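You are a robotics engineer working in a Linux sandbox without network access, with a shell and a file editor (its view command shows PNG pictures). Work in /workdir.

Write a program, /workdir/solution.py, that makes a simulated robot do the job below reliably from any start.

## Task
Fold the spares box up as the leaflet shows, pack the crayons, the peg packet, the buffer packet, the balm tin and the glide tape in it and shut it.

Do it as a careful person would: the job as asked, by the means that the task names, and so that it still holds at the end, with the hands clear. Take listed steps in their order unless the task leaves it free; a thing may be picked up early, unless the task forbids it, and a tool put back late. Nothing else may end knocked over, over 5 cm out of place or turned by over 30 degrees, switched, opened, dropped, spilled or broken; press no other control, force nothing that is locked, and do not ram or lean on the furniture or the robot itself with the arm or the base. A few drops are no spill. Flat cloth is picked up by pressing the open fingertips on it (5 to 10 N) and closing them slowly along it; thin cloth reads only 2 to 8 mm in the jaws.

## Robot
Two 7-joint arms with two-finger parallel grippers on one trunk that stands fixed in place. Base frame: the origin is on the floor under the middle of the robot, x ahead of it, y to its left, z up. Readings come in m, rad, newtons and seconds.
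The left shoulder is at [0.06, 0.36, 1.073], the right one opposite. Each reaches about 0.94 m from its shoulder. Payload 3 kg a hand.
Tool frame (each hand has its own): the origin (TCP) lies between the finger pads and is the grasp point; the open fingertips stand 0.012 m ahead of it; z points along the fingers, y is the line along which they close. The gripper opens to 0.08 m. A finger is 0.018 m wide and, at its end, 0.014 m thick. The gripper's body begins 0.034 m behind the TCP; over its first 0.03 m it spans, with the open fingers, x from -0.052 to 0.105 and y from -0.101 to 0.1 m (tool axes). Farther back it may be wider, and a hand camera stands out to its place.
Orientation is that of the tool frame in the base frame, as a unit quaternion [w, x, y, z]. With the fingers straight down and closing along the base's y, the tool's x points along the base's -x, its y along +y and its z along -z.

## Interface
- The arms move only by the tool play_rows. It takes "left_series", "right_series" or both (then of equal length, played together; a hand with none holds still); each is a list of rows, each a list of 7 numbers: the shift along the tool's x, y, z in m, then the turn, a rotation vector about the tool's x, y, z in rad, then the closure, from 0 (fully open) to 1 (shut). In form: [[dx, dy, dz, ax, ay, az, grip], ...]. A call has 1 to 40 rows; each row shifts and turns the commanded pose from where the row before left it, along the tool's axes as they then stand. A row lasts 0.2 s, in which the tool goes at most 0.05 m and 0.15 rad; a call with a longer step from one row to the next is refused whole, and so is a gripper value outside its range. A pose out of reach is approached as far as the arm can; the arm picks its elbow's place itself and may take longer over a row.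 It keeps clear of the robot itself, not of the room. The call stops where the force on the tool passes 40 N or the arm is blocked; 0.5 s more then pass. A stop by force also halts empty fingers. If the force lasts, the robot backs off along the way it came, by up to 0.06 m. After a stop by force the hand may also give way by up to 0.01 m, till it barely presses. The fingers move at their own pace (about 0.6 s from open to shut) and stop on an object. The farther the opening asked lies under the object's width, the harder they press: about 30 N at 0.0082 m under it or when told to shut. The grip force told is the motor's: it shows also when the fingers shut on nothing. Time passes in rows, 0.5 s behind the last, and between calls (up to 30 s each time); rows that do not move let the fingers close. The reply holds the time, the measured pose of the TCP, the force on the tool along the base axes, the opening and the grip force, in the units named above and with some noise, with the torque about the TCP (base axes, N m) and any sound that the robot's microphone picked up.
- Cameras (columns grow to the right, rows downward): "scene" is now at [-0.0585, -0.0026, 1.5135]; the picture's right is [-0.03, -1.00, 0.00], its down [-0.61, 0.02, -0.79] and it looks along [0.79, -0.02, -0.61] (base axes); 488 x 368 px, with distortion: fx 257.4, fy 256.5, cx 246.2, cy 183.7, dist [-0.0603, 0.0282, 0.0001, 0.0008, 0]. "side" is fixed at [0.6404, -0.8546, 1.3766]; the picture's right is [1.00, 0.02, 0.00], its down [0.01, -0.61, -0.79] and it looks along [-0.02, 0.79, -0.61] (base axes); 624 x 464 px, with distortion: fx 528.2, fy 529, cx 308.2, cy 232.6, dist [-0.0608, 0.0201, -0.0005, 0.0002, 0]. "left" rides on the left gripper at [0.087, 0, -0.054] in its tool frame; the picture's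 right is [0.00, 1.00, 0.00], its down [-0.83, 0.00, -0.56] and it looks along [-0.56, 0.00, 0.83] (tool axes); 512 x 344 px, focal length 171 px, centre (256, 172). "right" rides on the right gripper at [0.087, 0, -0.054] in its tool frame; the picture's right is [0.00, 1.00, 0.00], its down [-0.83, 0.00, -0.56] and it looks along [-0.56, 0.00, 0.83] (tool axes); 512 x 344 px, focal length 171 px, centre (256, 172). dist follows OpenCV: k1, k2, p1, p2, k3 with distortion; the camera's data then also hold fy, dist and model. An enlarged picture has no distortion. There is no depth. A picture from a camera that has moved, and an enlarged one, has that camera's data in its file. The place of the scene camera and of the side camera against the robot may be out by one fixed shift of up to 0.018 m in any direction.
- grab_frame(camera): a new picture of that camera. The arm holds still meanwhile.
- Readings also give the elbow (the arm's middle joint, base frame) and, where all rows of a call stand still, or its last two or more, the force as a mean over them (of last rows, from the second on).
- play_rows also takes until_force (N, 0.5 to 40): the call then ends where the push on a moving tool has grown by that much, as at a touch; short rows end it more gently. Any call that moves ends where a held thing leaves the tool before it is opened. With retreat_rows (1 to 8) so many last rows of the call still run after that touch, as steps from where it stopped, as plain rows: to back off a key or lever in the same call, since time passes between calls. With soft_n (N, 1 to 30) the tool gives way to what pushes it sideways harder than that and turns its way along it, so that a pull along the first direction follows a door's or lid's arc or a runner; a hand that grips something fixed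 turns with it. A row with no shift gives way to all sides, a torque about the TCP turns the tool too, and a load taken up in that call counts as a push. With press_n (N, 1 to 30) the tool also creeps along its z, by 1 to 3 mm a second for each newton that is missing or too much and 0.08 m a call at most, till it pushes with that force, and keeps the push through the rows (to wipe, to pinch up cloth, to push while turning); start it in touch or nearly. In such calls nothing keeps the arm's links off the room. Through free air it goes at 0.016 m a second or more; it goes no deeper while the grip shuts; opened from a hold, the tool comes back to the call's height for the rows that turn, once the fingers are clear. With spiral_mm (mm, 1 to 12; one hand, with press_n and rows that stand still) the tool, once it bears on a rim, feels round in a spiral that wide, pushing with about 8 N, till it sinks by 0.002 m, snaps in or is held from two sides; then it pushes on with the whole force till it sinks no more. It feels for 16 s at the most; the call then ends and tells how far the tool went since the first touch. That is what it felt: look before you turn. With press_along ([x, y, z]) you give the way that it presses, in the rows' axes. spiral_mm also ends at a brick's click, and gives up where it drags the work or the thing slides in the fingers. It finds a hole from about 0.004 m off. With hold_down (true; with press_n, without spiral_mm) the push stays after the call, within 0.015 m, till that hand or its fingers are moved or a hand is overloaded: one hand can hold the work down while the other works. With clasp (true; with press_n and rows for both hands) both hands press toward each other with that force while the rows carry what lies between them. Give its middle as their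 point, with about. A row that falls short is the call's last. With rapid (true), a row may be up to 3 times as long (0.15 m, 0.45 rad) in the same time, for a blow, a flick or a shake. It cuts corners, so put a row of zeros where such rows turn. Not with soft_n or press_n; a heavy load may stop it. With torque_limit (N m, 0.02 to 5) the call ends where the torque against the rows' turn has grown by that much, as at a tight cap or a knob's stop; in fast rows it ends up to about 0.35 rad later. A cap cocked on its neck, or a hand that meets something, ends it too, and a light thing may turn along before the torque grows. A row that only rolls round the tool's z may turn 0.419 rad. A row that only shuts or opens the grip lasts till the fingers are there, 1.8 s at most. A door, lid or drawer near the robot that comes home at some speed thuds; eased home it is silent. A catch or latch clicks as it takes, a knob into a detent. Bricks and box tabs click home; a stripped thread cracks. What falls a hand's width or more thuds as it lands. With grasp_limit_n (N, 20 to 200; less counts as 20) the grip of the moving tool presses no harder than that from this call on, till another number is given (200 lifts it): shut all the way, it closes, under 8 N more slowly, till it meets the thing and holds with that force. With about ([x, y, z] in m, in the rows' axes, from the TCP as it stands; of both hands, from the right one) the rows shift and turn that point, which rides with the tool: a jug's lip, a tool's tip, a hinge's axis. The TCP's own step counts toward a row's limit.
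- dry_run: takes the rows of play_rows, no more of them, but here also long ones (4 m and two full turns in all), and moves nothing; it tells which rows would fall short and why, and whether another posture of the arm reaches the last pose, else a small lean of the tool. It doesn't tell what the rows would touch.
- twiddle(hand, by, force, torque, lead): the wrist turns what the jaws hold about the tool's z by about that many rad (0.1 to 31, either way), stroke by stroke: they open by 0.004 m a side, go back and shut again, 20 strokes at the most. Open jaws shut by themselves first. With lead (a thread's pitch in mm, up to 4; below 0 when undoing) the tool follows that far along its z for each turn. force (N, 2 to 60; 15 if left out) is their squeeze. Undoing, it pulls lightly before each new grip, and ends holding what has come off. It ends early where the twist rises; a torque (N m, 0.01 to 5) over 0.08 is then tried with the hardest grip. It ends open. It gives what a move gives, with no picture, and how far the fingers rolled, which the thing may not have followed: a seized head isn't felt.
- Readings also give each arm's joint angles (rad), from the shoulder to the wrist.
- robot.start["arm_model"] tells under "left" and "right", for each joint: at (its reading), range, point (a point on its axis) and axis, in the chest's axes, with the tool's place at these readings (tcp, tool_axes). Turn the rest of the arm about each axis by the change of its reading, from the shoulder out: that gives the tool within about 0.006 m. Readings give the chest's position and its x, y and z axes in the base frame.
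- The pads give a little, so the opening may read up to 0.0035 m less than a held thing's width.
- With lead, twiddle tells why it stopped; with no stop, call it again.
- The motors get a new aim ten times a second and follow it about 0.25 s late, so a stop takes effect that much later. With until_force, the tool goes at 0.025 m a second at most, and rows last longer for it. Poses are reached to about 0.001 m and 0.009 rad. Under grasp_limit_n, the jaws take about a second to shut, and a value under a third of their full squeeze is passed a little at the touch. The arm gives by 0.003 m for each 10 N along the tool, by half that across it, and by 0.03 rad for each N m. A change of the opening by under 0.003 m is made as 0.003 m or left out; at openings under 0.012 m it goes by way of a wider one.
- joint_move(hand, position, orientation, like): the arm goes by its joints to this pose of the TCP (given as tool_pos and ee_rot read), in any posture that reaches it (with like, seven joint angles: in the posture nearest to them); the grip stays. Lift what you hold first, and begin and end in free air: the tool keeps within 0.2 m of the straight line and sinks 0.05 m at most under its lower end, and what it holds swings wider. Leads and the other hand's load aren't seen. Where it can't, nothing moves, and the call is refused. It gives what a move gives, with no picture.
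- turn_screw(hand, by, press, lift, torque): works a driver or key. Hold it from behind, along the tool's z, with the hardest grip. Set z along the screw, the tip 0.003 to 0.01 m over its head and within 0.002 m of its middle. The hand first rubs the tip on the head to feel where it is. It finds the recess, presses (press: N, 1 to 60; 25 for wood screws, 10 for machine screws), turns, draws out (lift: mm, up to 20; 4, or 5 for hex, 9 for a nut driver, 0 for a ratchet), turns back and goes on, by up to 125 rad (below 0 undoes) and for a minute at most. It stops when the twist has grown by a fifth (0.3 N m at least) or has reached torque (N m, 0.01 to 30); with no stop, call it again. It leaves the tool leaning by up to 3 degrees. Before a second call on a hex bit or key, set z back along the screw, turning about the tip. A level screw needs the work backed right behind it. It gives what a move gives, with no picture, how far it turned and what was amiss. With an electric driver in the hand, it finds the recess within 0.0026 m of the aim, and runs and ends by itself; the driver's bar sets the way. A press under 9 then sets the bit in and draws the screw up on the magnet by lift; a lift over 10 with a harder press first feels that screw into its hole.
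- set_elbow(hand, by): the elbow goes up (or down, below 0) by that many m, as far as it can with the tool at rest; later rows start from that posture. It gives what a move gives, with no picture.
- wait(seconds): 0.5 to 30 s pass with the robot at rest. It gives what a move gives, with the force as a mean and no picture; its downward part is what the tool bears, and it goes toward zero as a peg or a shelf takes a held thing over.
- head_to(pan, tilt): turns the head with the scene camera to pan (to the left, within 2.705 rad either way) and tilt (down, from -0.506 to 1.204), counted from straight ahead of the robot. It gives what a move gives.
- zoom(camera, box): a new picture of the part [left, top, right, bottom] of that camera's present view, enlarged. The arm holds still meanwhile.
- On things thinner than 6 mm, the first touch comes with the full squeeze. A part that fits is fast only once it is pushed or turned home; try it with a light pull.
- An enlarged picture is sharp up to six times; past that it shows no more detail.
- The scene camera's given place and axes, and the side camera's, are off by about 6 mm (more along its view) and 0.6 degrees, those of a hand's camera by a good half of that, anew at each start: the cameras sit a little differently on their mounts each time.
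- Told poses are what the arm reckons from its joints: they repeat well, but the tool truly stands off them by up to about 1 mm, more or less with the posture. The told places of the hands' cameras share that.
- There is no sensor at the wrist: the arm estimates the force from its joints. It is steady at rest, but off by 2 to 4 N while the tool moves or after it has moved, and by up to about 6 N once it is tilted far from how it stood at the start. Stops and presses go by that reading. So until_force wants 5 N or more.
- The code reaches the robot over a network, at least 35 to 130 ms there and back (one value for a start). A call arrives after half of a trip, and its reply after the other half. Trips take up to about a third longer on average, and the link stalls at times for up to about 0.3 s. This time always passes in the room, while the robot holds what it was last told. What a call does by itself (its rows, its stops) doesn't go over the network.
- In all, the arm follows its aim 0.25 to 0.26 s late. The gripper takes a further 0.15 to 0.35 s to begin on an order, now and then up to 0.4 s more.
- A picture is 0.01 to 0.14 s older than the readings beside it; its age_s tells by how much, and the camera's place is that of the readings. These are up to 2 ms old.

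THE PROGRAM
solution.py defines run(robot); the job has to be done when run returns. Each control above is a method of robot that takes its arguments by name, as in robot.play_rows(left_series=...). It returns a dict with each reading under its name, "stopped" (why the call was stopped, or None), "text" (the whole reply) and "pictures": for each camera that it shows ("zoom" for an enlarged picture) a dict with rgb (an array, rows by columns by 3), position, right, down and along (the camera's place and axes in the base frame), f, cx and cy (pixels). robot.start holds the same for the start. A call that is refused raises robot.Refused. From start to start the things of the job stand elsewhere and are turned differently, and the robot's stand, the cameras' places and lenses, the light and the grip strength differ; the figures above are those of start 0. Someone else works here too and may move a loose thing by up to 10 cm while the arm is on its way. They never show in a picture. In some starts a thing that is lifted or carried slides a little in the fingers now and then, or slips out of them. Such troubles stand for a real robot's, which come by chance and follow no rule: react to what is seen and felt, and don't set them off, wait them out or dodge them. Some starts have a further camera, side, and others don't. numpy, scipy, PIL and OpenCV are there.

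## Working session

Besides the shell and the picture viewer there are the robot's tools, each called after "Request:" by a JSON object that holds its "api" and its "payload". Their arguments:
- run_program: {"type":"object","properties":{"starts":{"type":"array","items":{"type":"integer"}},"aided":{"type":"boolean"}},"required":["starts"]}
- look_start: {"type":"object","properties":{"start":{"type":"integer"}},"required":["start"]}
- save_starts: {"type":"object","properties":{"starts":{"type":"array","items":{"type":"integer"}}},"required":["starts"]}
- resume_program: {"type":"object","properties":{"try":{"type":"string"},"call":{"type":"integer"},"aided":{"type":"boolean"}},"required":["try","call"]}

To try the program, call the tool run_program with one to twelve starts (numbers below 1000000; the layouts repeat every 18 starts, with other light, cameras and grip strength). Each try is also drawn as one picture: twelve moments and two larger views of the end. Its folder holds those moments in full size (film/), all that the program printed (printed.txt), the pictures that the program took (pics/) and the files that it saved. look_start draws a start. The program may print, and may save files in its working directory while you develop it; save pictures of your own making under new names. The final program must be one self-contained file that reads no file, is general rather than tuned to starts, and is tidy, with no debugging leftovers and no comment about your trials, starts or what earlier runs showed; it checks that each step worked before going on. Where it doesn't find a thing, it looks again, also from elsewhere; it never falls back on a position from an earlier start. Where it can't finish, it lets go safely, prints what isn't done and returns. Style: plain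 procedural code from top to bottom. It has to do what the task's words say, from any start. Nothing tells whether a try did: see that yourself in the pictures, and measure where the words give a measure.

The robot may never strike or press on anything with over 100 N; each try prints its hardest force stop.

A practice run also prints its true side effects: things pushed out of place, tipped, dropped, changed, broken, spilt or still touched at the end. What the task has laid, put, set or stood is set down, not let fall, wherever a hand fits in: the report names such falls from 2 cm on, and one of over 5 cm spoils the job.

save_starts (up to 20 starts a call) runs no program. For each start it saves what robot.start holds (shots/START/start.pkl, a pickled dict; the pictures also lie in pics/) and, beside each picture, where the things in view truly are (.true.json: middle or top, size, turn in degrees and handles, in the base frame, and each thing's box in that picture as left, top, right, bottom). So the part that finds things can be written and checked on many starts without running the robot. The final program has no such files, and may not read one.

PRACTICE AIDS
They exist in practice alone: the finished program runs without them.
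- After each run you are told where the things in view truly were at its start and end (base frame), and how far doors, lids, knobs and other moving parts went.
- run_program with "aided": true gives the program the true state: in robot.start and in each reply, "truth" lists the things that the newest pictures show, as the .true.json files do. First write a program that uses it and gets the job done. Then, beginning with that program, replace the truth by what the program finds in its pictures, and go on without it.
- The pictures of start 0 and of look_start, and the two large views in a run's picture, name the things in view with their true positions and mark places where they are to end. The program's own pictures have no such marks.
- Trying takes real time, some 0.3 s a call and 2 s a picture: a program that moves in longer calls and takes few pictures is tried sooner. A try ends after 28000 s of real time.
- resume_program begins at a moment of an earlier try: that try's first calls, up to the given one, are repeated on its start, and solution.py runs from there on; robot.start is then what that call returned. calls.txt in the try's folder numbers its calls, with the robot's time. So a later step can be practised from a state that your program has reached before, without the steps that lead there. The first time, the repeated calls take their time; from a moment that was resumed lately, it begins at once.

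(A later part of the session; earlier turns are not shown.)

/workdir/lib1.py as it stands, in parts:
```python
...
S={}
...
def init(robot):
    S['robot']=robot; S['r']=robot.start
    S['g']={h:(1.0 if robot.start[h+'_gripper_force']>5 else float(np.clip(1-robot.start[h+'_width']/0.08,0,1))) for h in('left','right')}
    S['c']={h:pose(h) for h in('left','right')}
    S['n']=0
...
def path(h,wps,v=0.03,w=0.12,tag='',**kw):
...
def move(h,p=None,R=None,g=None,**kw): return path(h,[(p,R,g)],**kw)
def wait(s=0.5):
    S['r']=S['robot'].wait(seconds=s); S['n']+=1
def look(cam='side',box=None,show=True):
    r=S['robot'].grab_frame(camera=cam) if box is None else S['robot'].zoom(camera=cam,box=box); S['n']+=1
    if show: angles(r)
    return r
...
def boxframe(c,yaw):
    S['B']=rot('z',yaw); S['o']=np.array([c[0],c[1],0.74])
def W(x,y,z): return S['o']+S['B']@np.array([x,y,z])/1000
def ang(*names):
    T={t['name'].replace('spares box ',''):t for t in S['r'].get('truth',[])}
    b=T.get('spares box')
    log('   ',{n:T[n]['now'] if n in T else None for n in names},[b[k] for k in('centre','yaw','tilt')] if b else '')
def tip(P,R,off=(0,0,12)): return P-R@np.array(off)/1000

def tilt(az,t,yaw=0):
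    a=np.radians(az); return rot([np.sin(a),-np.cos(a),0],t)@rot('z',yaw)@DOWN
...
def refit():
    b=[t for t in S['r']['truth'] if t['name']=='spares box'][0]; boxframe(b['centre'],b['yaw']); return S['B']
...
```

```bash
cd /workdir; ls; cat lib1.py; cat L; ls runs
```

```text
L
kin.py
lib0.py
lib1.py
mont.py
pics
runs
shots
solution.py
start0
vis.py
w
import numpy as np
from scipy.spatial.transform import Rotation as Ro
np.set_printoptions(precision=4,suppress=True,linewidth=200)
S={}
LOG=open('log.txt','w')
def log(*a): print(*a,file=LOG,flush=True)
def q2R(q): return Ro.from_quat([q[1],q[2],q[3],q[0]]).as_matrix()
def R2q(R):
    q=Ro.from_matrix(R).as_quat(); return [float(q[3]),float(q[0]),float(q[1]),float(q[2])]
DOWN=np.diag([-1.,1,-1])
def rot(ax,deg):
    v={'x':[1,0,0],'y':[0,1,0],'z':[0,0,1]}[ax] if isinstance(ax,str) else ax
    v=np.array(v,float); return Ro.from_rotvec(v/np.linalg.norm(v)*np.radians(deg)).as_matrix()
def init(robot):
    S['robot']=robot; S['r']=robot.start
    S['g']={h:(1.0 if robot.start[h+'_gripper_force']>5 else float(np.clip(1-robot.start[h+'_width']/0.08,0,1))) for h in('left','right')}
    S['c']={h:pose(h) for h in('left','right')}
    S['n']=0
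def pose(h): 
    r=S['r']; return np.array(r[h+'_tool_pos']),q2R(r[h+'_ee_rot'])
def sync(h): S['c'][h]=pose(h)
def rep(h,tag=''):
    r=S['r']; p,R=pose(h); pc,Rc=S['c'][h]
    extra=[l for l in r['text'].split('\n') if not l.startswith(('left_','right_','time_s','chest','head pan','left joints','right joints'))]
    log(f"#{S['n']} t={r['time_s']}",tag,h,'p',p,'err',np.round((p-pc)*1000,1),np.round(Ro.from_matrix(R@Rc.T).as_rotvec(degrees=True),1),'F',r[h+'_ft_force'],'w',r[h+'_width'],r[h+'_gripper_force'],*extra)
def rows_for(h,wps,v,w,ns=None):
    p0,R0=S['c'][h]; rows=[]; g0=S['g'][h]
    for k,(p,R,g) in enumerate(wps):
        p=p0 if p is None else np.array(p,float); R=R0 if R is None else R; g=g0 if g is None else g
        rv=Ro.from_matrix(R0.T@R).as_rotvec()
        n=int(max(1,np.ceil(np.linalg.norm(p-p0)/v-1e-6),np.ceil(np.linalg.norm(rv)/w-1e-6))) if ns is None else ns[k]
        Rc=R0
        for i in range(n):
            rows.append([*map(float,Rc.T@(p-p0)/n),*map(float,rv/n),float(g0+(g-g0)*(i+1)/n)]); Rc=Rc@Ro.from_rotvec(rv/n).as_matrix()
        p0,R0,g0=p,R,g
    S['c'][h]=(p0,R0); S['g'][h]=g0
    return rows
def path(h,wps,v=0.03,w=0.12,tag='',**kw):
    rows=rows_for(h,wps,v,w)
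    for i in range(0,len(rows),40):
        S['r']=S['robot'].play_rows(**{h+'_series':rows[i:i+40]},**kw); S['n']+=1
        if S['r']['stopped']: break
    rep(h,tag)
    if 'out of reach' in S['r']['text'] and np.linalg.norm(pose(h)[0]-S['c'][h][0])>0.02: raise SystemExit('reach')
    if S['r']['stopped'] or 'press_n' in kw or 'until_force' in kw or 'soft_n' in kw or 'out of reach' in S['r']['text']: sync(h)
    return S['r']
def move(h,p=None,R=None,g=None,**kw): return path(h,[(p,R,g)],**kw)
def wait(s=0.5):
    S['r']=S['robot'].wait(seconds=s); S['n']+=1
def look(cam='side',box=None,show=True):
    r=S['robot'].grab_frame(camera=cam) if box is None else S['robot'].zoom(camera=cam,box=box); S['n']+=1
    if show: angles(r)
    return r
def angles(r=None):
    r=r or S['r']
    T={t['name']:t for t in r.get('truth',[])}
    log('   ANG',{n.replace('spares box ',''):t['now'] for n,t in T.items() if 'now' in t},[T['spares box'][k] for k in('centre','yaw','tilt')] if 'spares box' in T else '')
def boxframe(c,yaw):
    S['B']=rot('z',yaw); S['o']=np.array([c[0],c[1],0.74])
def W(x,y,z): return S['o']+S['B']@np.array([x,y,z])/1000
def ang(*names):
    T={t['name'].replace('spares box ',''):t for t in S['r'].get('truth',[])}
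    b=T.get('spares box')
    log('   ',{n:T[n]['now'] if n in T else None for n in names},[b[k] for k in('centre','yaw','tilt')] if b else '')
def tip(P,R,off=(0,0,12)): return P-R@np.array(off)/1000

def tilt(az,t,yaw=0):
    a=np.radians(az); return rot([np.sin(a),-np.cos(a),0],t)@rot('z',yaw)@DOWN
def jawpose(O,u,d,lam,w,press,sgn,z0=2.6):
    """O crease point on table (world), u outward unit; inner finger's back corner d mm inside the crease."""
    l=np.radians(lam); Z=np.array([0,0,1.])
    zt=np.sin(l)*u-np.cos(l)*Z; n=np.cos(l)*u+np.sin(l)*Z
    y=sgn*n; R=np.stack([np.cross(y,zt),y,zt],1)
    p=O+(-d*u+(z0-press)*Z+(w/2+14)*n-12*zt)/1000
    return p,R,1-w/80
def refit():
    b=[t for t in S['r']['truth'] if t['name']=='spares box'][0]; boxframe(b['centre'],b['yaw']); return S['B']
def low(P,R,w=0):
    "TCP such that the lowest fingertip corner's height is that of P, and tip centre above P"
    c=np.array([[x,y,12] for x in(-9,9) for y in(-w/2-14,w/2+14)])/1000@R.T
    t=R@np.array([0,0,0.012])
    return P-np.array([t[0],t[1],c[:,2].min()])
#!/bin/bash
# print log of the latest run
d=$(ls -d runs/* | sort -t/ -k2 -n | tail -1); echo $d
sed -e "s/'//g" -e 's/left /l /g; s/right /r /g' -e 's/  */ /g' $d/log.txt | cut -c1-${1:-260}
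002_start2
003_start2
004_start2
005_start2
006_start2
007_start2
008_start2
009_start2
010_start2
011_start2
012_start2
013_start2
014_start2
```

View /workdir/start0/pics/000_scene.png

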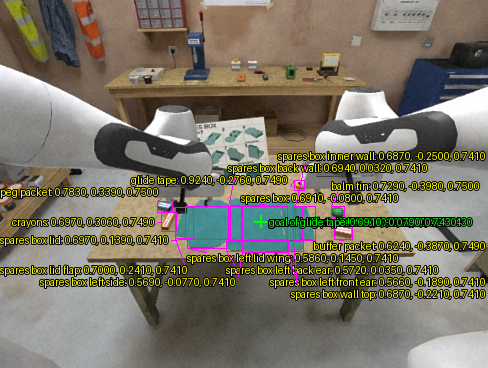

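View /workdir/start0/pics/000_side.png

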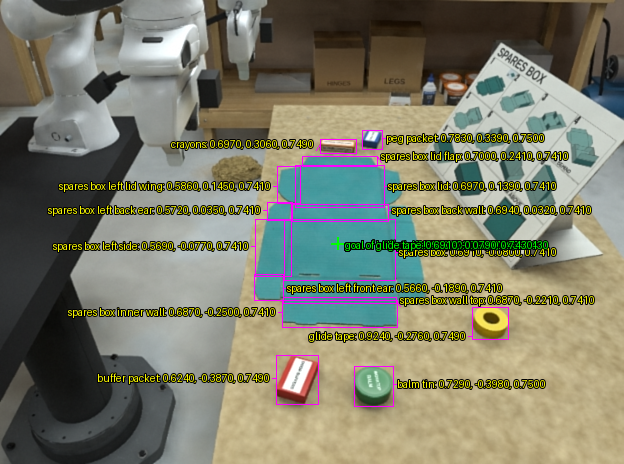

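```bash
cd /workdir; ls pics w shots/2 shots/2/pics runs/014_start2 runs/014_start2/pics; cat solution.py | tail -60; cat kin.py; cat vis.py
```

```text
pics:

runs/014_start2:
calls.txt
film
film.png
log.txt
pics
printed.txt
solution.py

runs/014_start2/pics:
000_left.json
000_left.png
000_right.json
000_right.png
000_scene.json
000_scene.png
000_side.json
000_side.png

shots/2:
pics
start.pkl

shots/2/pics:
000_left.json
000_left.png
000_left.true.json
000_right.json
000_right.png
000_right.true.json
000_scene.json
000_scene.png
000_scene.true.json
000_side.json
000_side.png
000_side.true.json

w:
a.png
all_scene.png
b.png
    r=S['robot'].grab_frame(camera=cam) if box is None else S['robot'].zoom(camera=cam,box=box); S['n']+=1
    if show: angles(r)
    return r
def angles(r=None):
    r=r or S['r']
    T={t['name']:t for t in r.get('truth',[])}
    log('   ANG',{n.replace('spares box ',''):t['now'] for n,t in T.items() if 'now' in t},[T['spares box'][k] for k in('centre','yaw','tilt')] if 'spares box' in T else '')
def boxframe(c,yaw):
    S['B']=rot('z',yaw); S['o']=np.array([c[0],c[1],0.74])
def W(x,y,z): return S['o']+S['B']@np.array([x,y,z])/1000
def ang(*names):
    T={t['name'].replace('spares box ',''):t for t in S['r'].get('truth',[])}
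    b=T.get('spares box')
    log('   ',{n:T[n]['now'] if n in T else None for n in names},[b[k] for k in('centre','yaw','tilt')] if b else '')
def tip(P,R,off=(0,0,12)): return P-R@np.array(off)/1000

def tilt(az,t,yaw=0):
    a=np.radians(az); return rot([np.sin(a),-np.cos(a),0],t)@rot('z',yaw)@DOWN
def jawpose(O,u,d,lam,w,press,sgn,z0=2.6):
    """O crease point on table (world), u outward unit; inner finger's back corner d mm inside the crease."""
    l=np.radians(lam); Z=np.array([0,0,1.])
    zt=np.sin(l)*u-np.cos(l)*Z; n=np.cos(l)*u+np.sin(l)*Z
    y=sgn*n; R=np.stack([np.cross(y,zt),y,zt],1)
    p=O+(-d*u+(z0-press)*Z+(w/2+14)*n-12*zt)/1000
    return p,R,1-w/80
def refit():
    b=[t for t in S['r']['truth'] if t['name']=='spares box'][0]; boxframe(b['centre'],b['yaw']); return S['B']
def low(P,R,w=0):
    "TCP such that the lowest fingertip corner's height is that of P, and tip centre above P"
    c=np.array([[x,y,12] for x in(-9,9) for y in(-w/2-14,w/2+14)])/1000@R.T
    t=R@np.array([0,0,0.012])
    return P-np.array([t[0],t[1],c[:,2].min()])
def run(robot):
    init(robot); boxframe([0.697,-0.125],1.75); B=S['B']
    move('left',[0.55,0.35,1.05])
    h='right'
    def J(lam,w,press=9,g=None):
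        p,R,gg=jawpose(W(-96,0,0),-B[:,0],38,lam,w,press,1); return p,R,gg if g is None else 1-g/80
    path(h,[J(0,80,-60)]); path(h,[J(0,80,-5)]); path(h,[J(0,80)],v=0.004)
    path(h,[J(0,76,g=68)]*5,grasp_limit_n=20); ang('left side')
    for lam in (2,4,7,10,14,18):
        w=S['r']['right_width']*1000
        path(h,[J(lam,w,g=w-7)],w=0.02); ang('left side')
    p,R=S['c'][h]; move(h,p+[0,0,0.012]); move(h,g=0); move(h,p+[0,0,0.08]); ang('left side')
    B=refit()
    log('=== two-handed pad')
    RL=B@tilt(270,35,90)
    move('left',low(W(0,0,80),RL),RL,1)
    move('left',low(W(0,-20,12),RL))
    move('left',low(W(0,-20,-7),RL),v=0.003)
    def K(y,z,lam=-3):
        l=np.radians(lam); u=-B[:,1]; Z=np.array([0,0,1.])
        zt=np.sin(l)*u-np.cos(l)*Z; n=np.cos(l)*u+np.sin(l)*Z; R=np.stack([np.cross(-n,zt),-n,zt],1)
        return W(0,y,z+14*abs(np.sin(l)))-0.04*n-0.012*zt,R,0
    path(h,[K(-202,80)]); path(h,[K(-202,8)]); path(h,[K(-202,0)],v=0.004)
    path(h,[K(-188,0)],v=0.002); ang('inner wall','wall top','front wall')
    for th in (4,8,16,24,32):
        t=np.radians(th)
        path(h,[K(-138+6-56*np.cos(t),56*np.sin(t))],v=0.004); ang('inner wall','wall top','front wall')
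    look('side')
import numpy as np, pickle
from scipy.spatial.transform import Rotation as Ro
np.set_printoptions(precision=3,suppress=True,linewidth=200)
ST=pickle.load(open('/workdir/shots/2/start.pkl','rb')); AM=ST['arm_model']
CH=np.array([0,0,1.073])
DOWN=np.diag([-1.,1,-1])
def rot(ax,deg):
    v={'x':[1,0,0],'y':[0,1,0],'z':[0,0,1]}[ax] if isinstance(ax,str) else ax
    v=np.array(v,float); return Ro.from_rotvec(v/np.linalg.norm(v)*np.radians(deg)).as_matrix()
def rod(a,t):
    K=np.array([[0,-a[2],a[1]],[a[2],0,-a[0]],[-a[1],a[0],0]]); return np.eye(3)+np.sin(t)*K+(1-np.cos(t))*K@K
M={h:{k:np.array(v,float) for k,v in AM[h].items()} for h in AM}
for h in M:
    M[h]['axis']/=np.linalg.norm(M[h]['axis'],axis=1)[:,None]
def fk(h,q):
    m=M[h]; R=np.eye(3); t=np.zeros(3); P=[];A=[]
    for i in range(7):
        P.append(R@m['point'][i]+t); A.append(R@m['axis'][i])
        Ri=rod(m['axis'][i],q[i]-m['at'][i]); t=R@(m['point'][i]-Ri@m['point'][i])+t; R=R@Ri
    p=R@m['tcp']+t
    P=np.array(P);A=np.array(A)
    J=np.vstack([np.cross(A,p-P).T,A.T])
    return p+CH,R@m['tool_axes'].T,J,P+CH
def ik(h,p,R,q0=None,it=100):
    m=M[h]; q=np.array(m['at'] if q0 is None else q0,float); lo,hi=m['range'].T
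    for k in range(it):
        pc,Rc,J,P=fk(h,q)
        e=np.r_[p-pc,0.3*Ro.from_matrix(R@Rc.T).as_rotvec()]
        if np.linalg.norm(e)<2e-4: break
        J=J*np.array([1,1,1,.3,.3,.3])[:,None]
        w=np.ones(7)
        for _ in range(2):
            Jw=J*w; dq=w*(Jw.T@np.linalg.solve(Jw@Jw.T+4e-4*np.eye(6),e))
            w=np.where(((q<=lo+1e-6)&(dq<0))|((q>=hi-1e-6)&(dq>0)),0,w)
        q=np.clip(q+dq*min(1,0.25/np.abs(dq).max()),lo,hi)
    return q,np.linalg.norm(e)
def tilt(az,t,yaw=0):
    "fingers lean by t deg toward azimuth az"
    a=np.radians(az); return rot([np.sin(a),-np.cos(a),0],t)@rot('z',yaw)@DOWN
if __name__=='__main__':
    for h,pts in (('right',[(0.5,-0.12,0.74),(0.65,-0.25,0.77),(0.65,-0.1,0.77),(0.8,-0.12,0.76)]),('left',[(0.5,-0.08,0.74),(0.65,0,0.77),(0.65,-0.15,0.77),(0.65,0.2,0.77),(0.8,-0.05,0.76)])):
        for p in pts:
            out=[]
            for az in range(0,360,45):
                q=None;last=None
                for t in range(0,95,5):
                    q,e=ik(h,np.array(p),tilt(az,t),q,40)
                    if e<1e-3: last=t; first=t if 'f%d'%az not in locals() else first
                    elif last is not None: break
                out.append((az,last))
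            print(h,p,out)
import numpy as np, cv2, json
from PIL import Image
def load(f):
    c=json.load(open(f[:-4]+'.json')); c={k:(np.array(v) if isinstance(v,list) else v) for k,v in c.items()}
    c['rgb']=np.array(Image.open(f).convert('RGB')); return c
def proj(c,P):
    d=np.asarray(P)-c['position']; z=d@c['along']; x=d@c['right']/z; y=d@c['down']/z
    if 'dist' in c:
        k1,k2,p1,p2,k3=c['dist']; r2=x*x+y*y; s=1+k1*r2+k2*r2*r2+k3*r2**3
        x,y=x*s+2*p1*x*y+p2*(r2+2*x*x),y*s+p1*(r2+2*y*y)+2*p2*x*y
    return np.stack([c['cx']+c['f']*x,c['cy']+c.get('fy',c['f'])*y],-1)
def ortho(c,o,ex,ey,w,h,res):
    u,v=np.meshgrid(np.arange(w)*res,np.arange(h)*res)
    P=np.array(o)+u[...,None]*np.array(ex)+v[...,None]*np.array(ey)
    uv=proj(c,P).astype(np.float32)
    return cv2.remap(c['rgb'],uv[...,0],uv[...,1],cv2.INTER_CUBIC)
```

```bash
cd /workdir; ls runs/*/pics | head -80; ls runs/002_start2/film | head -20; cat shots/2/pics/000_side.true.json | head -c 5000
```

```text
runs/002_start2/pics:
000_left.json
000_left.png
000_right.json
000_right.png
000_scene.json
000_scene.png
000_side.json
000_side.png
001_zoom.json
001_zoom.png
002_zoom.json
002_zoom.png
003_zoom.json
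003_zoom.png
004_zoom.json
004_zoom.png
005_zoom.json
005_zoom.png
006_zoom.json
006_zoom.png
007_zoom.json
007_zoom.png

runs/003_start2/pics:
000_left.json
000_left.png
000_right.json
000_right.png
000_scene.json
000_scene.png
000_side.json
000_side.png
004_right.json
004_right.png
005_zoom.json
005_zoom.png
006_zoom.json
006_zoom.png
008_right.json
008_right.png
009_zoom.json
009_zoom.png

runs/004_start2/pics:
000_left.json
000_left.png
000_right.json
000_right.png
000_scene.json
000_scene.png
000_side.json
000_side.png
003_zoom.json
003_zoom.png
004_zoom.json
004_zoom.png
007_zoom.json
007_zoom.png
008_zoom.json
008_zoom.png
010_zoom.json
010_zoom.png
011_zoom.json
011_zoom.png

runs/005_start2/pics:
000_left.json
000_left.png
000_right.json
000_right.png
000_scene.json
000_scene.png
000_side.json
000_side.png
018_zoom.json
018_zoom.png
020_zoom.json
020_zoom.png
022_zoom.json
00_0s.png
01_0s.png
02_0s.png
03_0s.png
04_0s.png
05_0s.png
06_1s.png
07_1s.png
08_1s.png
09_1s.png
10_1s.png
11_1s.png
{"time_s": 0.0, "things": [{"name": "spares box", "centre": [0.697, -0.125, 0.741], "size": [0.193, 0.173, 0.003], "yaw": 2.0, "tilt": 0, "foot_top_z": [0.74, 0.743], "box": [268, 209, 365, 273]}, {"name": "crayons", "centre": [0.639, 0.299, 0.749], "size": [0.085, 0.03, 0.018], "yaw": 6.0, "tilt": 0, "foot_top_z": [0.74, 0.758], "box": [250, 129, 283, 145]}, {"name": "spares box inside", "top": [0.697, -0.123, 0.743], "size": [0.166, 0.136], "yaw": 2.0}, {"name": "peg packet", "centre": [0.811, 0.279, 0.75], "size": [0.055, 0.038, 0.02], "yaw": -116.0, "tilt": 0, "foot_top_z": [0.74, 0.76], "box": [318, 126, 336, 144]}, {"name": "buffer packet", "centre": [0.607, -0.393, 0.749], "size": [0.062, 0.042, 0.018], "yaw": -69.0, "tilt": 0, "foot_top_z": [0.74, 0.758], "box": [278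, 320, 312, 355]}, {"name": "balm tin", "centre": [0.718, -0.372, 0.75], "size": [0.053, 0.053, 0.021], "yaw": -72.0, "tilt": 0, "foot_top_z": [0.74, 0.761], "box": [334, 306, 361, 333]}, {"name": "glide tape", "centre": [0.816, -0.428, 0.749], "size": [0.052, 0.052, 0.019], "yaw": -102.0, "tilt": 0, "foot_top_z": [0.74, 0.759], "box": [388, 322, 416, 349]}, {"name": "spares box lid flap", "centre": [0.688, 0.197, 0.741], "handles": [[0.688, 0.211, 0.741]], "moves": "turns", "axis": [1.0, 0.03, 0.0], "pivot": [0.688, 0.176, 0.741], "now": 0.0, "shut_open": [90.0, 0.0], "box": [258, 150, 321, 167]}, {"name": "spares box lid", "centre": [0.691, 0.094, 0.741], "moves": "turns", "axis": [1.0, 0.03, 0.0], "pivot": [0.693, 0.013, 0.741], "now": 0.0, "shut_open": [90.0, 0.0], "box": [256, 159, 338, 206]}, {"name": "spares box left lid wing", "centre": [0.579, 0.094, 0.741], "handles": [[0.563, 0.106, 0.741]], "moves": "turns", "axis": [-0.03, 1.0, 0.0], "pivot": [0.599, 0.092, 0.741], "now": 0.0, "shut_open": [90.0, 0.0], "box": [242, 169, 266, 205]}, {"name": "spares box right lid wing", "centre": [0.802, 0.101, 0.741], "handles": [[0.817, 0.113, 0.741]], "moves": "turns", "axis": [0.03, -1.0, 0.0], "pivot": [0.783, 0.097, 0.741], "now": 0.0, "shut_open": [90.0, 0.0], "box": [325, 160, 350, 195]}, {"name": "spares box left front ear", "centre": [0.578, -0.241, 0.741], "handles": [[0.589, -0.263, 0.741]], "moves": "turns", "axis": [-1.0, -0.03, 0.0], "pivot": [0.577, -0.211, 0.741], "now": -0.0, "shut_open": [90.0, 0.0], "box": [258, 272, 283, 296]}, {"name": "spares box back wall", "centre": [0.694, -0.013, 0.741], "moves": "turns", "axis": [1.0, 0.03, 0.0], "pivot": [0.695, -0.038, 0.741], "now": -0.0, "shut_open": [90.0, 0.0], "box": [264, 196, 346, 220]}, {"name": "spares box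 left back ear", "centre": [0.572, -0.017, 0.741], "handles": [[0.581, 0.006, 0.741]], "moves": "turns", "axis": [1.0, 0.03, 0.0], "pivot": [0.572, -0.045, 0.741], "now": 0.0, "shut_open": [90.0, 0.0], "box": [245, 206, 266, 224]}, {"name": "spares box right back ear", "centre": [0.816, -0.01, 0.741], "handles": [[0.811, 0.012, 0.741]], "moves": "turns", "axis": [1.0, 0.03, 0.0], "pivot": [0.817, -0.038, 0.741], "now": 0.0, "shut_open": [90.0, 0.0], "box": [341, 194, 365, 210]}, {"name": "spares box inner wall", "centre": [0.702, -0.294, 0.741], "handles": [[0.702, -0.312, 0.741]], "moves": "turns", "axis": [-1.0, -0.03, 0.0], "pivot": [0.701, -0.269, 0.741], "now": -0.0, "shut_open": [90.0, 0.0], "box": [286, 279, 376, 311]}]}
```

```bash
cd /workdir; python mont.py 2 0.8 runs/002_start2/pics/00[1-4]_zoom.png; cat mont.py
```

```text
import sys,glob
from PIL import Image, ImageDraw
# usage: mont.py cols scale files...
cols=int(sys.argv[1]); sc=float(sys.argv[2]); fs=sys.argv[3:]
ims=[Image.open(f).convert('RGB') for f in fs]
w=max(i.width for i in ims); h=max(i.height for i in ims)
w,h=int(w*sc),int(h*sc)
im=Image.new('RGB',(w*cols,h*((len(ims)+cols-1)//cols)))
for k,(i,f) in enumerate(zip(ims,fs)):
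    i=i.resize((int(i.width*sc),int(i.height*sc)),Image.LANCZOS)
    ImageDraw.Draw(i).text((3,3),f.split('/')[-1][:-4],fill=(255,255,0))
    im.paste(i,((k%cols)*w,(k//cols)*h))
im.save('w/a.png')
```

View /workdir/w/a.png

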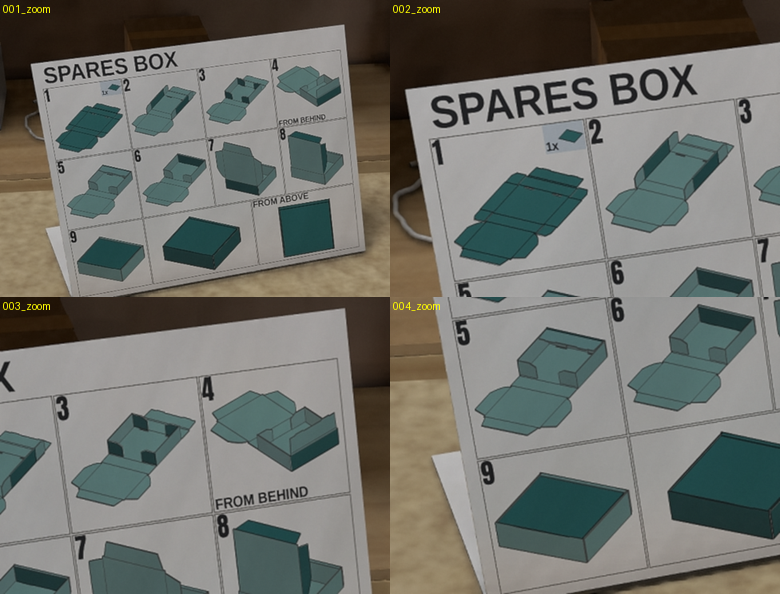

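```bash
cd /workdir; sed -n '/^def run/,$p' runs/008_start2/solution.py; cut -c1-220 runs/008_start2/log.txt | head -60
```

```text
def run(robot):
    init(robot); boxframe([0.697,-0.125],1.75); B=S['B']
    RR=B@tilt(90,25,-90)
    move('right',W(0,-30,100),RR,1)
    move('right',W(0,-30,25))
    move('right',W(0,-30,13),v=0.002)
    move('right',W(-75,-30,13),v=0.01); ang('left side')
    b=[t for t in S['r']['truth'] if t['name']=='spares box'][0]
    boxframe(b['centre'],b['yaw']); B=S['B']
    RL=B@tilt(0,50)
    move('left',tip(W(-175,50,120),RL),RL,1)
    move('left',tip(W(-175,50,-25),RL))
    def P(th,r=38):
        t=np.radians(th); return W(-96-r*np.cos(t)-1.5*np.sin(t),50,1.5+r*np.sin(t)-1.5*np.cos(t))
    def Q(th,r=38): return tip(P(th,r),RL,(-9,0,12))
    move('left',Q(-25))
    look('side',[150,200,400,386])
    for th in (10,20,40,60,90,110,130):
        path('left',[(Q(a),None,None) for a in np.linspace(max(-10,th-50),th,6)],v=0.004); ang('left side','left front ear','left back ear')
        if th==60: look('side',[150,200,400,386])
        path('left',[(Q(a),None,None) for a in np.linspace(th,max(-10,th-50),6)],v=0.004); ang('left side','left front ear','left back ear')
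    wait(20); ang('left side')
    look('side',[150,200,400,386])
#1 t=3.4  right p [ 0.6978 -0.1549  0.8399] err [-0.1  0.1 -0.1] [ 0.2  0.2 -0.2] F [1.0, 1.1, 1.7] w 0.0 30.3
#2 t=4.6  right p [ 0.6977 -0.1546  0.7649] err [-0.2  0.4 -0.1] [ 0.1  0.1 -0.2] F [-1.1, -0.1, 2.6] w 0.0 30.0
#3 t=6.5  right p [ 0.6984 -0.1546  0.7579] err [0.5 0.4 4.9] [ 0.1 -0.1 -0.1] F [-4.9, -0.5, 12.7] w 0.0 30.5
#4 t=8.7  right p [ 0.6253 -0.1574  0.7579] err [ 2.3 -0.1  4.9] [ 0.1 -0.4 -0.2] F [7.5, 1.7, 7.8] w 0.0 29.9
    {'left side': 0.0} [[0.633, -0.128, 0.741], -4.0, 0]
#5 t=13.6  left p [ 0.4529 -0.0644  0.8678] err [0.2 0.9 0.1] [0.  0.  0.1] F [-0.2, 2.2, 1.1] w 0.0 30.4
#6 t=15.2  left p [ 0.4525 -0.0649  0.7231] err [-0.2  0.4  0.4] [ 0.1  0.  -0. ] F [0.3, 0.8, 1.4] w 0.0 30.4
#7 t=16.2  left p [ 0.4919 -0.0686  0.725 ] err [-0.2 -0.6  0.1] [ 0.1  0.  -0. ] F [-0.7, 0.8, 0.8] w 0.0 30.7
   ANG {'left side': 0.1, 'left back ear': 0.0, 'front wall': 0.0, 'wall top': 0.0, 'right side': 0.0, 'inner wall': -0.0, 'back wall': 0.0, 'left front ear': 0.0, 'right front ear': 0.0} [[0.632, -0.128, 0.741], -4.0, 0
#9 t=18.6  left p [ 0.4878 -0.0677  0.7474] err [-0.4  0.1 -0. ] [ 0.1  0.  -0. ] F [0.0, 2.3, -5.7] w 0.0 30.4
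    {'left side': 17.8, 'left front ear': 0.0, 'left back ear': 0.0} [[0.632, -0.128, 0.742], -4.0, 0]
#10 t=20.4  left p [ 0.4875 -0.0682  0.7355] err [-1.2 -0.4  1.3] [-0.1  0.1 -0.2] F [-2.3, 0.5, 0.6] w 0.0 30.1
    {'left side': 6.4, 'left front ear': 0.0, 'left back ear': 0.0} [[0.633, -0.129, 0.741], -4.0, 0]
#11 t=22.3  left p [ 0.4898 -0.0673  0.7534] err [ 0.2  0.6 -0.5] [ 0.1  0.  -0. ] F [-0.3, 0.9, -5.0] w 0.0 30.4
    {'left side': 24.0, 'left front ear': 0.0, 'left back ear': 0.0} [[0.633, -0.128, 0.742], -4.0, 0]
#12 t=24.1  left p [ 0.4882 -0.0677  0.7348] err [-0.5  0.1  0.6] [ 0.1  0.1 -0. ] F [-0.2, 0.1, 1.3] w 0.0 30.2
    {'left side': 8.4, 'left front ear': 0.0, 'left back ear': 0.0} [[0.633, -0.128, 0.741], -4.0, 0]
#13 t=26.9  left p [ 0.4954 -0.0681  0.7651] err [-0.4  0.2 -0.5] [ 0.1  0.  -0. ] F [-1.6, 2.2, -4.3] w 0.0 30.0
    {'left side': 39.0, 'left front ear': 0.0, 'left back ear': 0.0} [[0.633, -0.128, 0.742], -4.0, 0]
#14 t=29.8  left p [ 0.4883 -0.068   0.7347] err [-0.4 -0.2  0.5] [ 0.   0.  -0.2] F [0.0, 1.8, 1.4] w 0.0 30.2
    {'left side': 16.6, 'left front ear': 0.0, 'left back ear': 0.0} [[0.633, -0.128, 0.741], -4.0, 0]
#15 t=33.2  left p [ 0.5043 -0.0694  0.7735] err [-1.2 -0.4 -1. ] [ 0.1  0.2 -0.3] F [-5.2, 2.1, -3.0] w 0.0 30.1
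    {'left side': 53.7, 'left front ear': 0.0, 'left back ear': 0.0} [[0.635, -0.128, 0.742], -6.0, 0]
   ANG {'left side': 53.9, 'left back ear': 0.0, 'front wall': 0.5, 'wall top': -0.0, 'right side': 0.2, 'left front ear': 0.0, 'inner wall': -0.0, 'back wall': -0.1, 'right front ear': 0.4} [[0.635, -0.128, 0.742], -6.0
#17 t=36.1  left p [ 0.488 -0.068  0.748] err [-0.2 -0.2  0.6] [ 0.   0.  -0.2] F [-0.1, 0.9, 1.4] w 0.0 30.5
    {'left side': 25.0, 'left front ear': 0.0, 'left back ear': 0.0} [[0.634, -0.128, 0.741], -6.0, 0]
#18 t=39.8  left p [ 0.5222 -0.0714  0.7814] err [-2.1 -1.1  1.1] [-0.   0.2 -0.3] F [-5.0, 3.5, -1.0] w 0.0 29.7
    {'left side': 76.4, 'left front ear': 0.0, 'left back ear': 0.0} [[0.638, -0.129, 0.741], -9.0, 0]
#19 t=42.6  left p [ 0.4963 -0.0681  0.7668] err [0.5 0.2 1.2] [ 0.   0.  -0.2] F [0.9, 1.7, 1.6] w 0.0 30.0
    {'left side': 36.7, 'left front ear': 0.0, 'left back ear': 0.0} [[0.637, -0.129, 0.741], -9.0, 0]
#20 t=46.1  left p [ 0.5351 -0.0708  0.7802] err [-2.2  0.4  1.7] [ 0.1  0.  -0.3] F [-5.4, 2.9, 1.4] w 0.0 29.5
    {'left side': 80.8, 'left front ear': 0.0, 'left back ear': 0.0} [[0.644, -0.133, 0.741], -12.0, 0]
#21 t=48.9  left p [ 0.5056 -0.0684  0.7748] err [0.1 0.6 0.3] [ 0.1  0.  -0. ] F [1.7, 1.5, 0.6] w 0.0 30.1
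    {'left side': 43.9, 'left front ear': 0.0, 'left back ear': 0.0} [[0.644, -0.133, 0.741], -12.0, 0]
#22 t=52.4  left p [ 0.5478 -0.0719  0.7735] err [-1.2  0.1  1.1] [ 0.   0.  -0.2] F [-4.6, 2.6, 1.9] w 0.0 29.8
    {'left side': 70.7, 'left front ear': 0.0, 'left back ear': 0.0} [[0.658, -0.142, 0.741], -17.0, 0]
#23 t=55.2  left p [ 0.5168 -0.0699  0.7805] err [-0.9 -0.1  1. ] [ 0.   0.  -0.2] F [1.6, 0.9, 0.9] w 0.0 29.9
    {'left side': 41.9, 'left front ear': 0.0, 'left back ear': 0.0} [[0.658, -0.142, 0.741], -17.0, 0]
    {'left side': 41.8} [[0.658, -0.141, 0.741], -17.0, 0]
   ANG {'left side': 41.8, 'front wall': 0.0, 'left back ear': 0.0, 'wall top': 0.0, 'left front ear': 0.0, 'back wall': 0.0, 'inner wall': 0.0, 'right side': 0.2, 'right front ear': 0.3} [[0.658, -0.141, 0.741], -17.0, 
```

View /workdir/runs/008_start2/film.png

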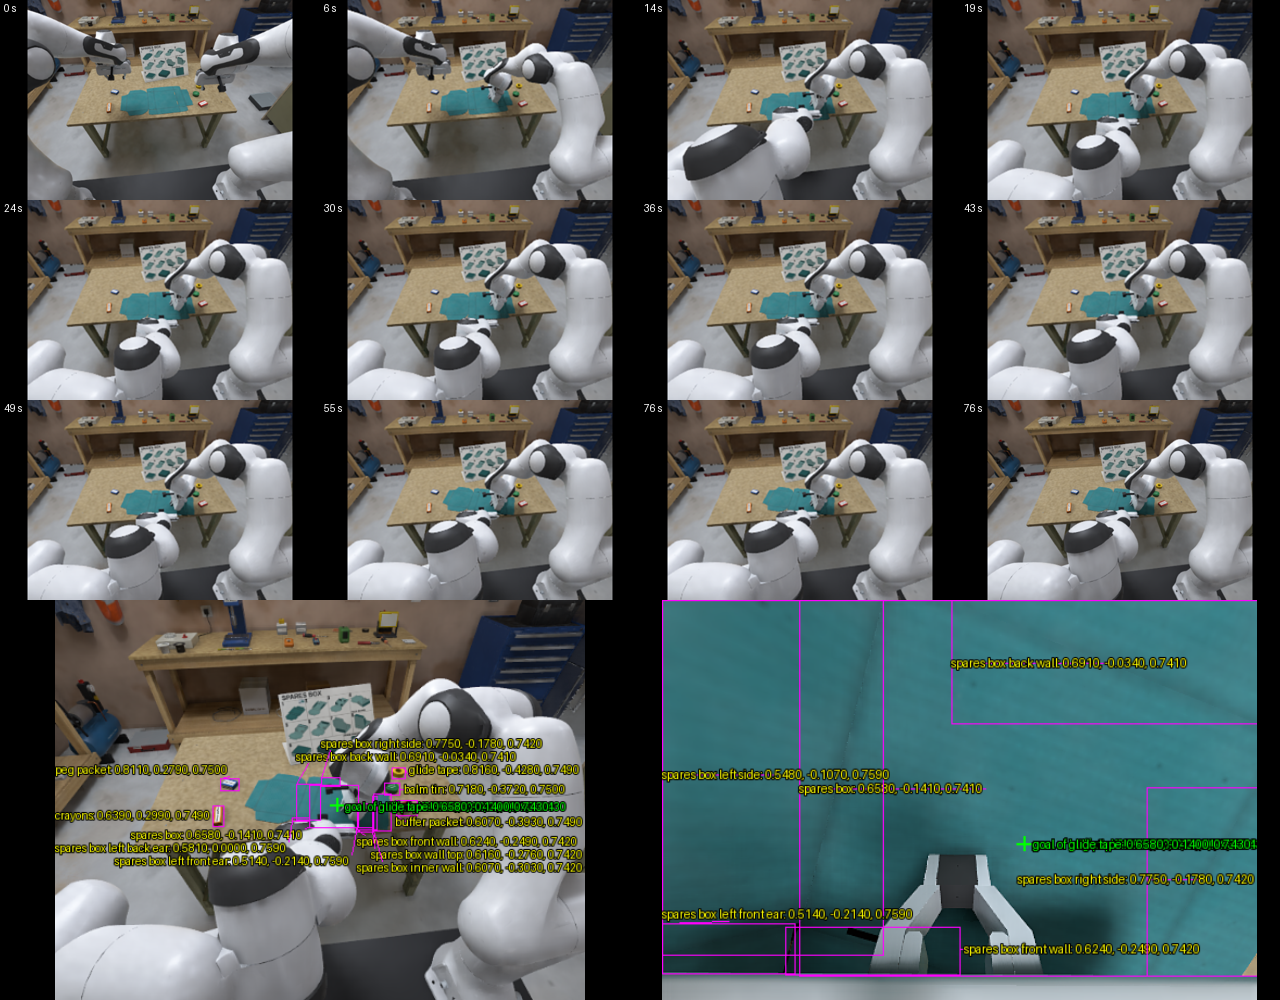

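```bash
cd /workdir; cat lib1.py > solution.py; cat >> solution.py <<'EOF'
def run(robot):
    init(robot); boxframe([0.697,-0.125],1.75); B=S['B']
    RR=B@tilt(90,25,-90)
    move('right',W(0,45,100),RR,1)
    move('right',W(0,45,25))
    move('right',W(0,45,13),v=0.002)
    move('right',W(-75,45,13),v=0.01); ang('left side')
    p,R=S['c']['right']; move('right',p+[0,0,0.03]); B=refit()
    move('right',W(50,0,40)); move('right',W(50,0,7),v=0.003)
    RL=B@tilt(0,50)
    move('left',tip(W(-175,0,120),RL),RL,1)
    move('left',tip(W(-175,0,-25),RL))
    def P(th,r=38):
        t=np.radians(th); return W(-96-r*np.cos(t)-1.5*np.sin(t),0,1.5+r*np.sin(t)-1.5*np.cos(t))
    def Q(th,r=38): return tip(P(th,r),RL,(-9 if th<130 else 9,0,12))
    move('left',Q(-25))
    last=-25
    for th in (80,100,120,130,140,150,160,170):
        path('left',[(Q(a),None,None) for a in np.linspace(last,th,10)],v=0.005); ang('left side','left front ear','left back ear')
        last=th-75
        path('left',[(Q(a),None,None) for a in np.linspace(th,last,10)],v=0.005); ang('left side','left front ear','left back ear')
    wait(20); ang('left side')
    look('side',[150,200,400,386])
EOF
```

```text
(no output)
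```

Request:
{"api": "run_program", "payload": {"starts": [2], "aided": true}}

```text
start 2: the program ran to its end; ended at 118 s after 28 calls; force stops 0; side effects: spares box is still touched; spares box left side is still touched; picture: runs/015_start2/film.png
truly, at the start (base frame, m): spares box middle [0.697, -0.125, 0.741], turned 2.0 degrees; crayons middle [0.639, 0.299, 0.749], turned 6.0 degrees; spares box inside top [0.697, -0.123, 0.743], turned 2.0 degrees; peg packet middle [0.811, 0.279, 0.75], turned -116.0 degrees; buffer packet middle [0.607, -0.393, 0.749], turned -69.0 degrees; balm tin middle [0.718, -0.372, 0.75], turned -72.0 degrees; glide tape middle [0.816, -0.428, 0.749], turned -102.0 degrees; spares box lid flap middle [0.688, 0.197, 0.741], turned to 0.0 degrees (shut 90.0, open 0.0); spares box lid middle [0.691, 0.094, 0.741], turned to 0.0 degrees (shut 90.0, open 0.0); spares box left lid wing middle [0.579, 0.094, 0.741], turned to 0.0 degrees (shut 90.0, open 0.0); spares box right lid wing middle [0.802, 0.101, 0.741], turned to 0.0 degrees (shut 90.0, open 0.0); spares box left front ear middle [0.578, -0.241, 0.741], turned to -0.0 degrees (shut 90.0, open 0.0); spares box back wall middle [0.694, -0.013, 0.741], turned to -0.0 degrees (shut 90.0, open 0.0); spares box left back ear middle [0.572, -0.017, 0.741], turned to 0.0 degrees (shut 90.0, open 0.0); spares box right back ear middle [0.816, -0.01, 0.741], turned to 0.0 degrees (shut 90.0, open 0.0); spares box inner wall middle [0.702, -0.294, 0.741], turned to -0.0 degrees (shut 90.0, open 0.0)
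truly, at the end (base frame, m): spares box middle [0.633, -0.127, 0.741], turned 0.0 degrees; crayons middle [0.639, 0.299, 0.749], turned 6.0 degrees; spares box inside top [0.633, -0.125, 0.743], turned 0.0 degrees; peg packet middle [0.811, 0.279, 0.75], turned -116.0 degrees; buffer packet middle [0.607, -0.393, 0.749], turned -69.0 degrees; balm tin middle [0.718, -0.372, 0.75], turned -72.0 degrees; glide tape middle [0.816, -0.428, 0.749], turned -102.0 degrees; spares box left side middle [0.536, -0.127, 0.767], turned to 89.3 degrees (shut 90.0, open 0.0); spares box right side middle [0.755, -0.128, 0.742], turned to 1.0 degrees (shut 90.0, open 0.0); spares box left back ear middle [0.522, -0.018, 0.767], turned to -29.4 degrees (shut 90.0, open 0.0); spares box left front ear middle [0.521, -0.235, 0.767], turned to -29.4 degrees (shut 90.0, open 0.0); spares box back wall middle [0.633, -0.015, 0.741], turned to 0.0 degrees (shut 90.0, open 0.0); spares box front wall middle [0.632, -0.239, 0.742], turned to 0.1 degrees (shut 90.0, open 0.0); spares box right back ear middle [0.755, -0.016, 0.742], turned to 0.0 degrees (shut 90.0, open 0.0); spares box right front ear middle [0.754, -0.24, 0.742], turned to 0.0 degrees (shut 90.0, open 0.0); spares box wall top middle [0.632, -0.268, 0.742], turned to -0.0 degrees (shut 90.0, open 0.0)
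truly, parts that move: spares box lid flap turns from 90 (shut) to 0 (open) degrees: 0 at the start, 0 to 0 on the way, 0 at the end; spares box lid turns from 90 (shut) to 0 (open) degrees: 0 at the start, 0 to 0 on the way, 0 at the end; spares box left lid wing turns from 90 (shut) to 0 (open) degrees: 0 at the start, 0 to 0 on the way, 0 at the end; spares box right lid wing turns from 90 (shut) to 0 (open) degrees: 0 at the start, 0 to 0 on the way, 0 at the end; spares box left front ear turns from 90 (shut) to 0 (open) degrees: -0 at the start, -39.4 to -0 on the way, -29.4 at the end; spares box back wall turns from 90 (shut) to 0 (open) degrees: -0 at the start, -0 to -0 on the way, 0 at the end; spares box left back ear turns from 90 (shut) to 0 (open) degrees: 0 at the start, -39.3 to 0 on the way, -29.4 at the end; spares box right back ear turns from 90 (shut) to 0 (open) degrees: 0 at the start, 0 to 0 on the way, 0 at the end
```

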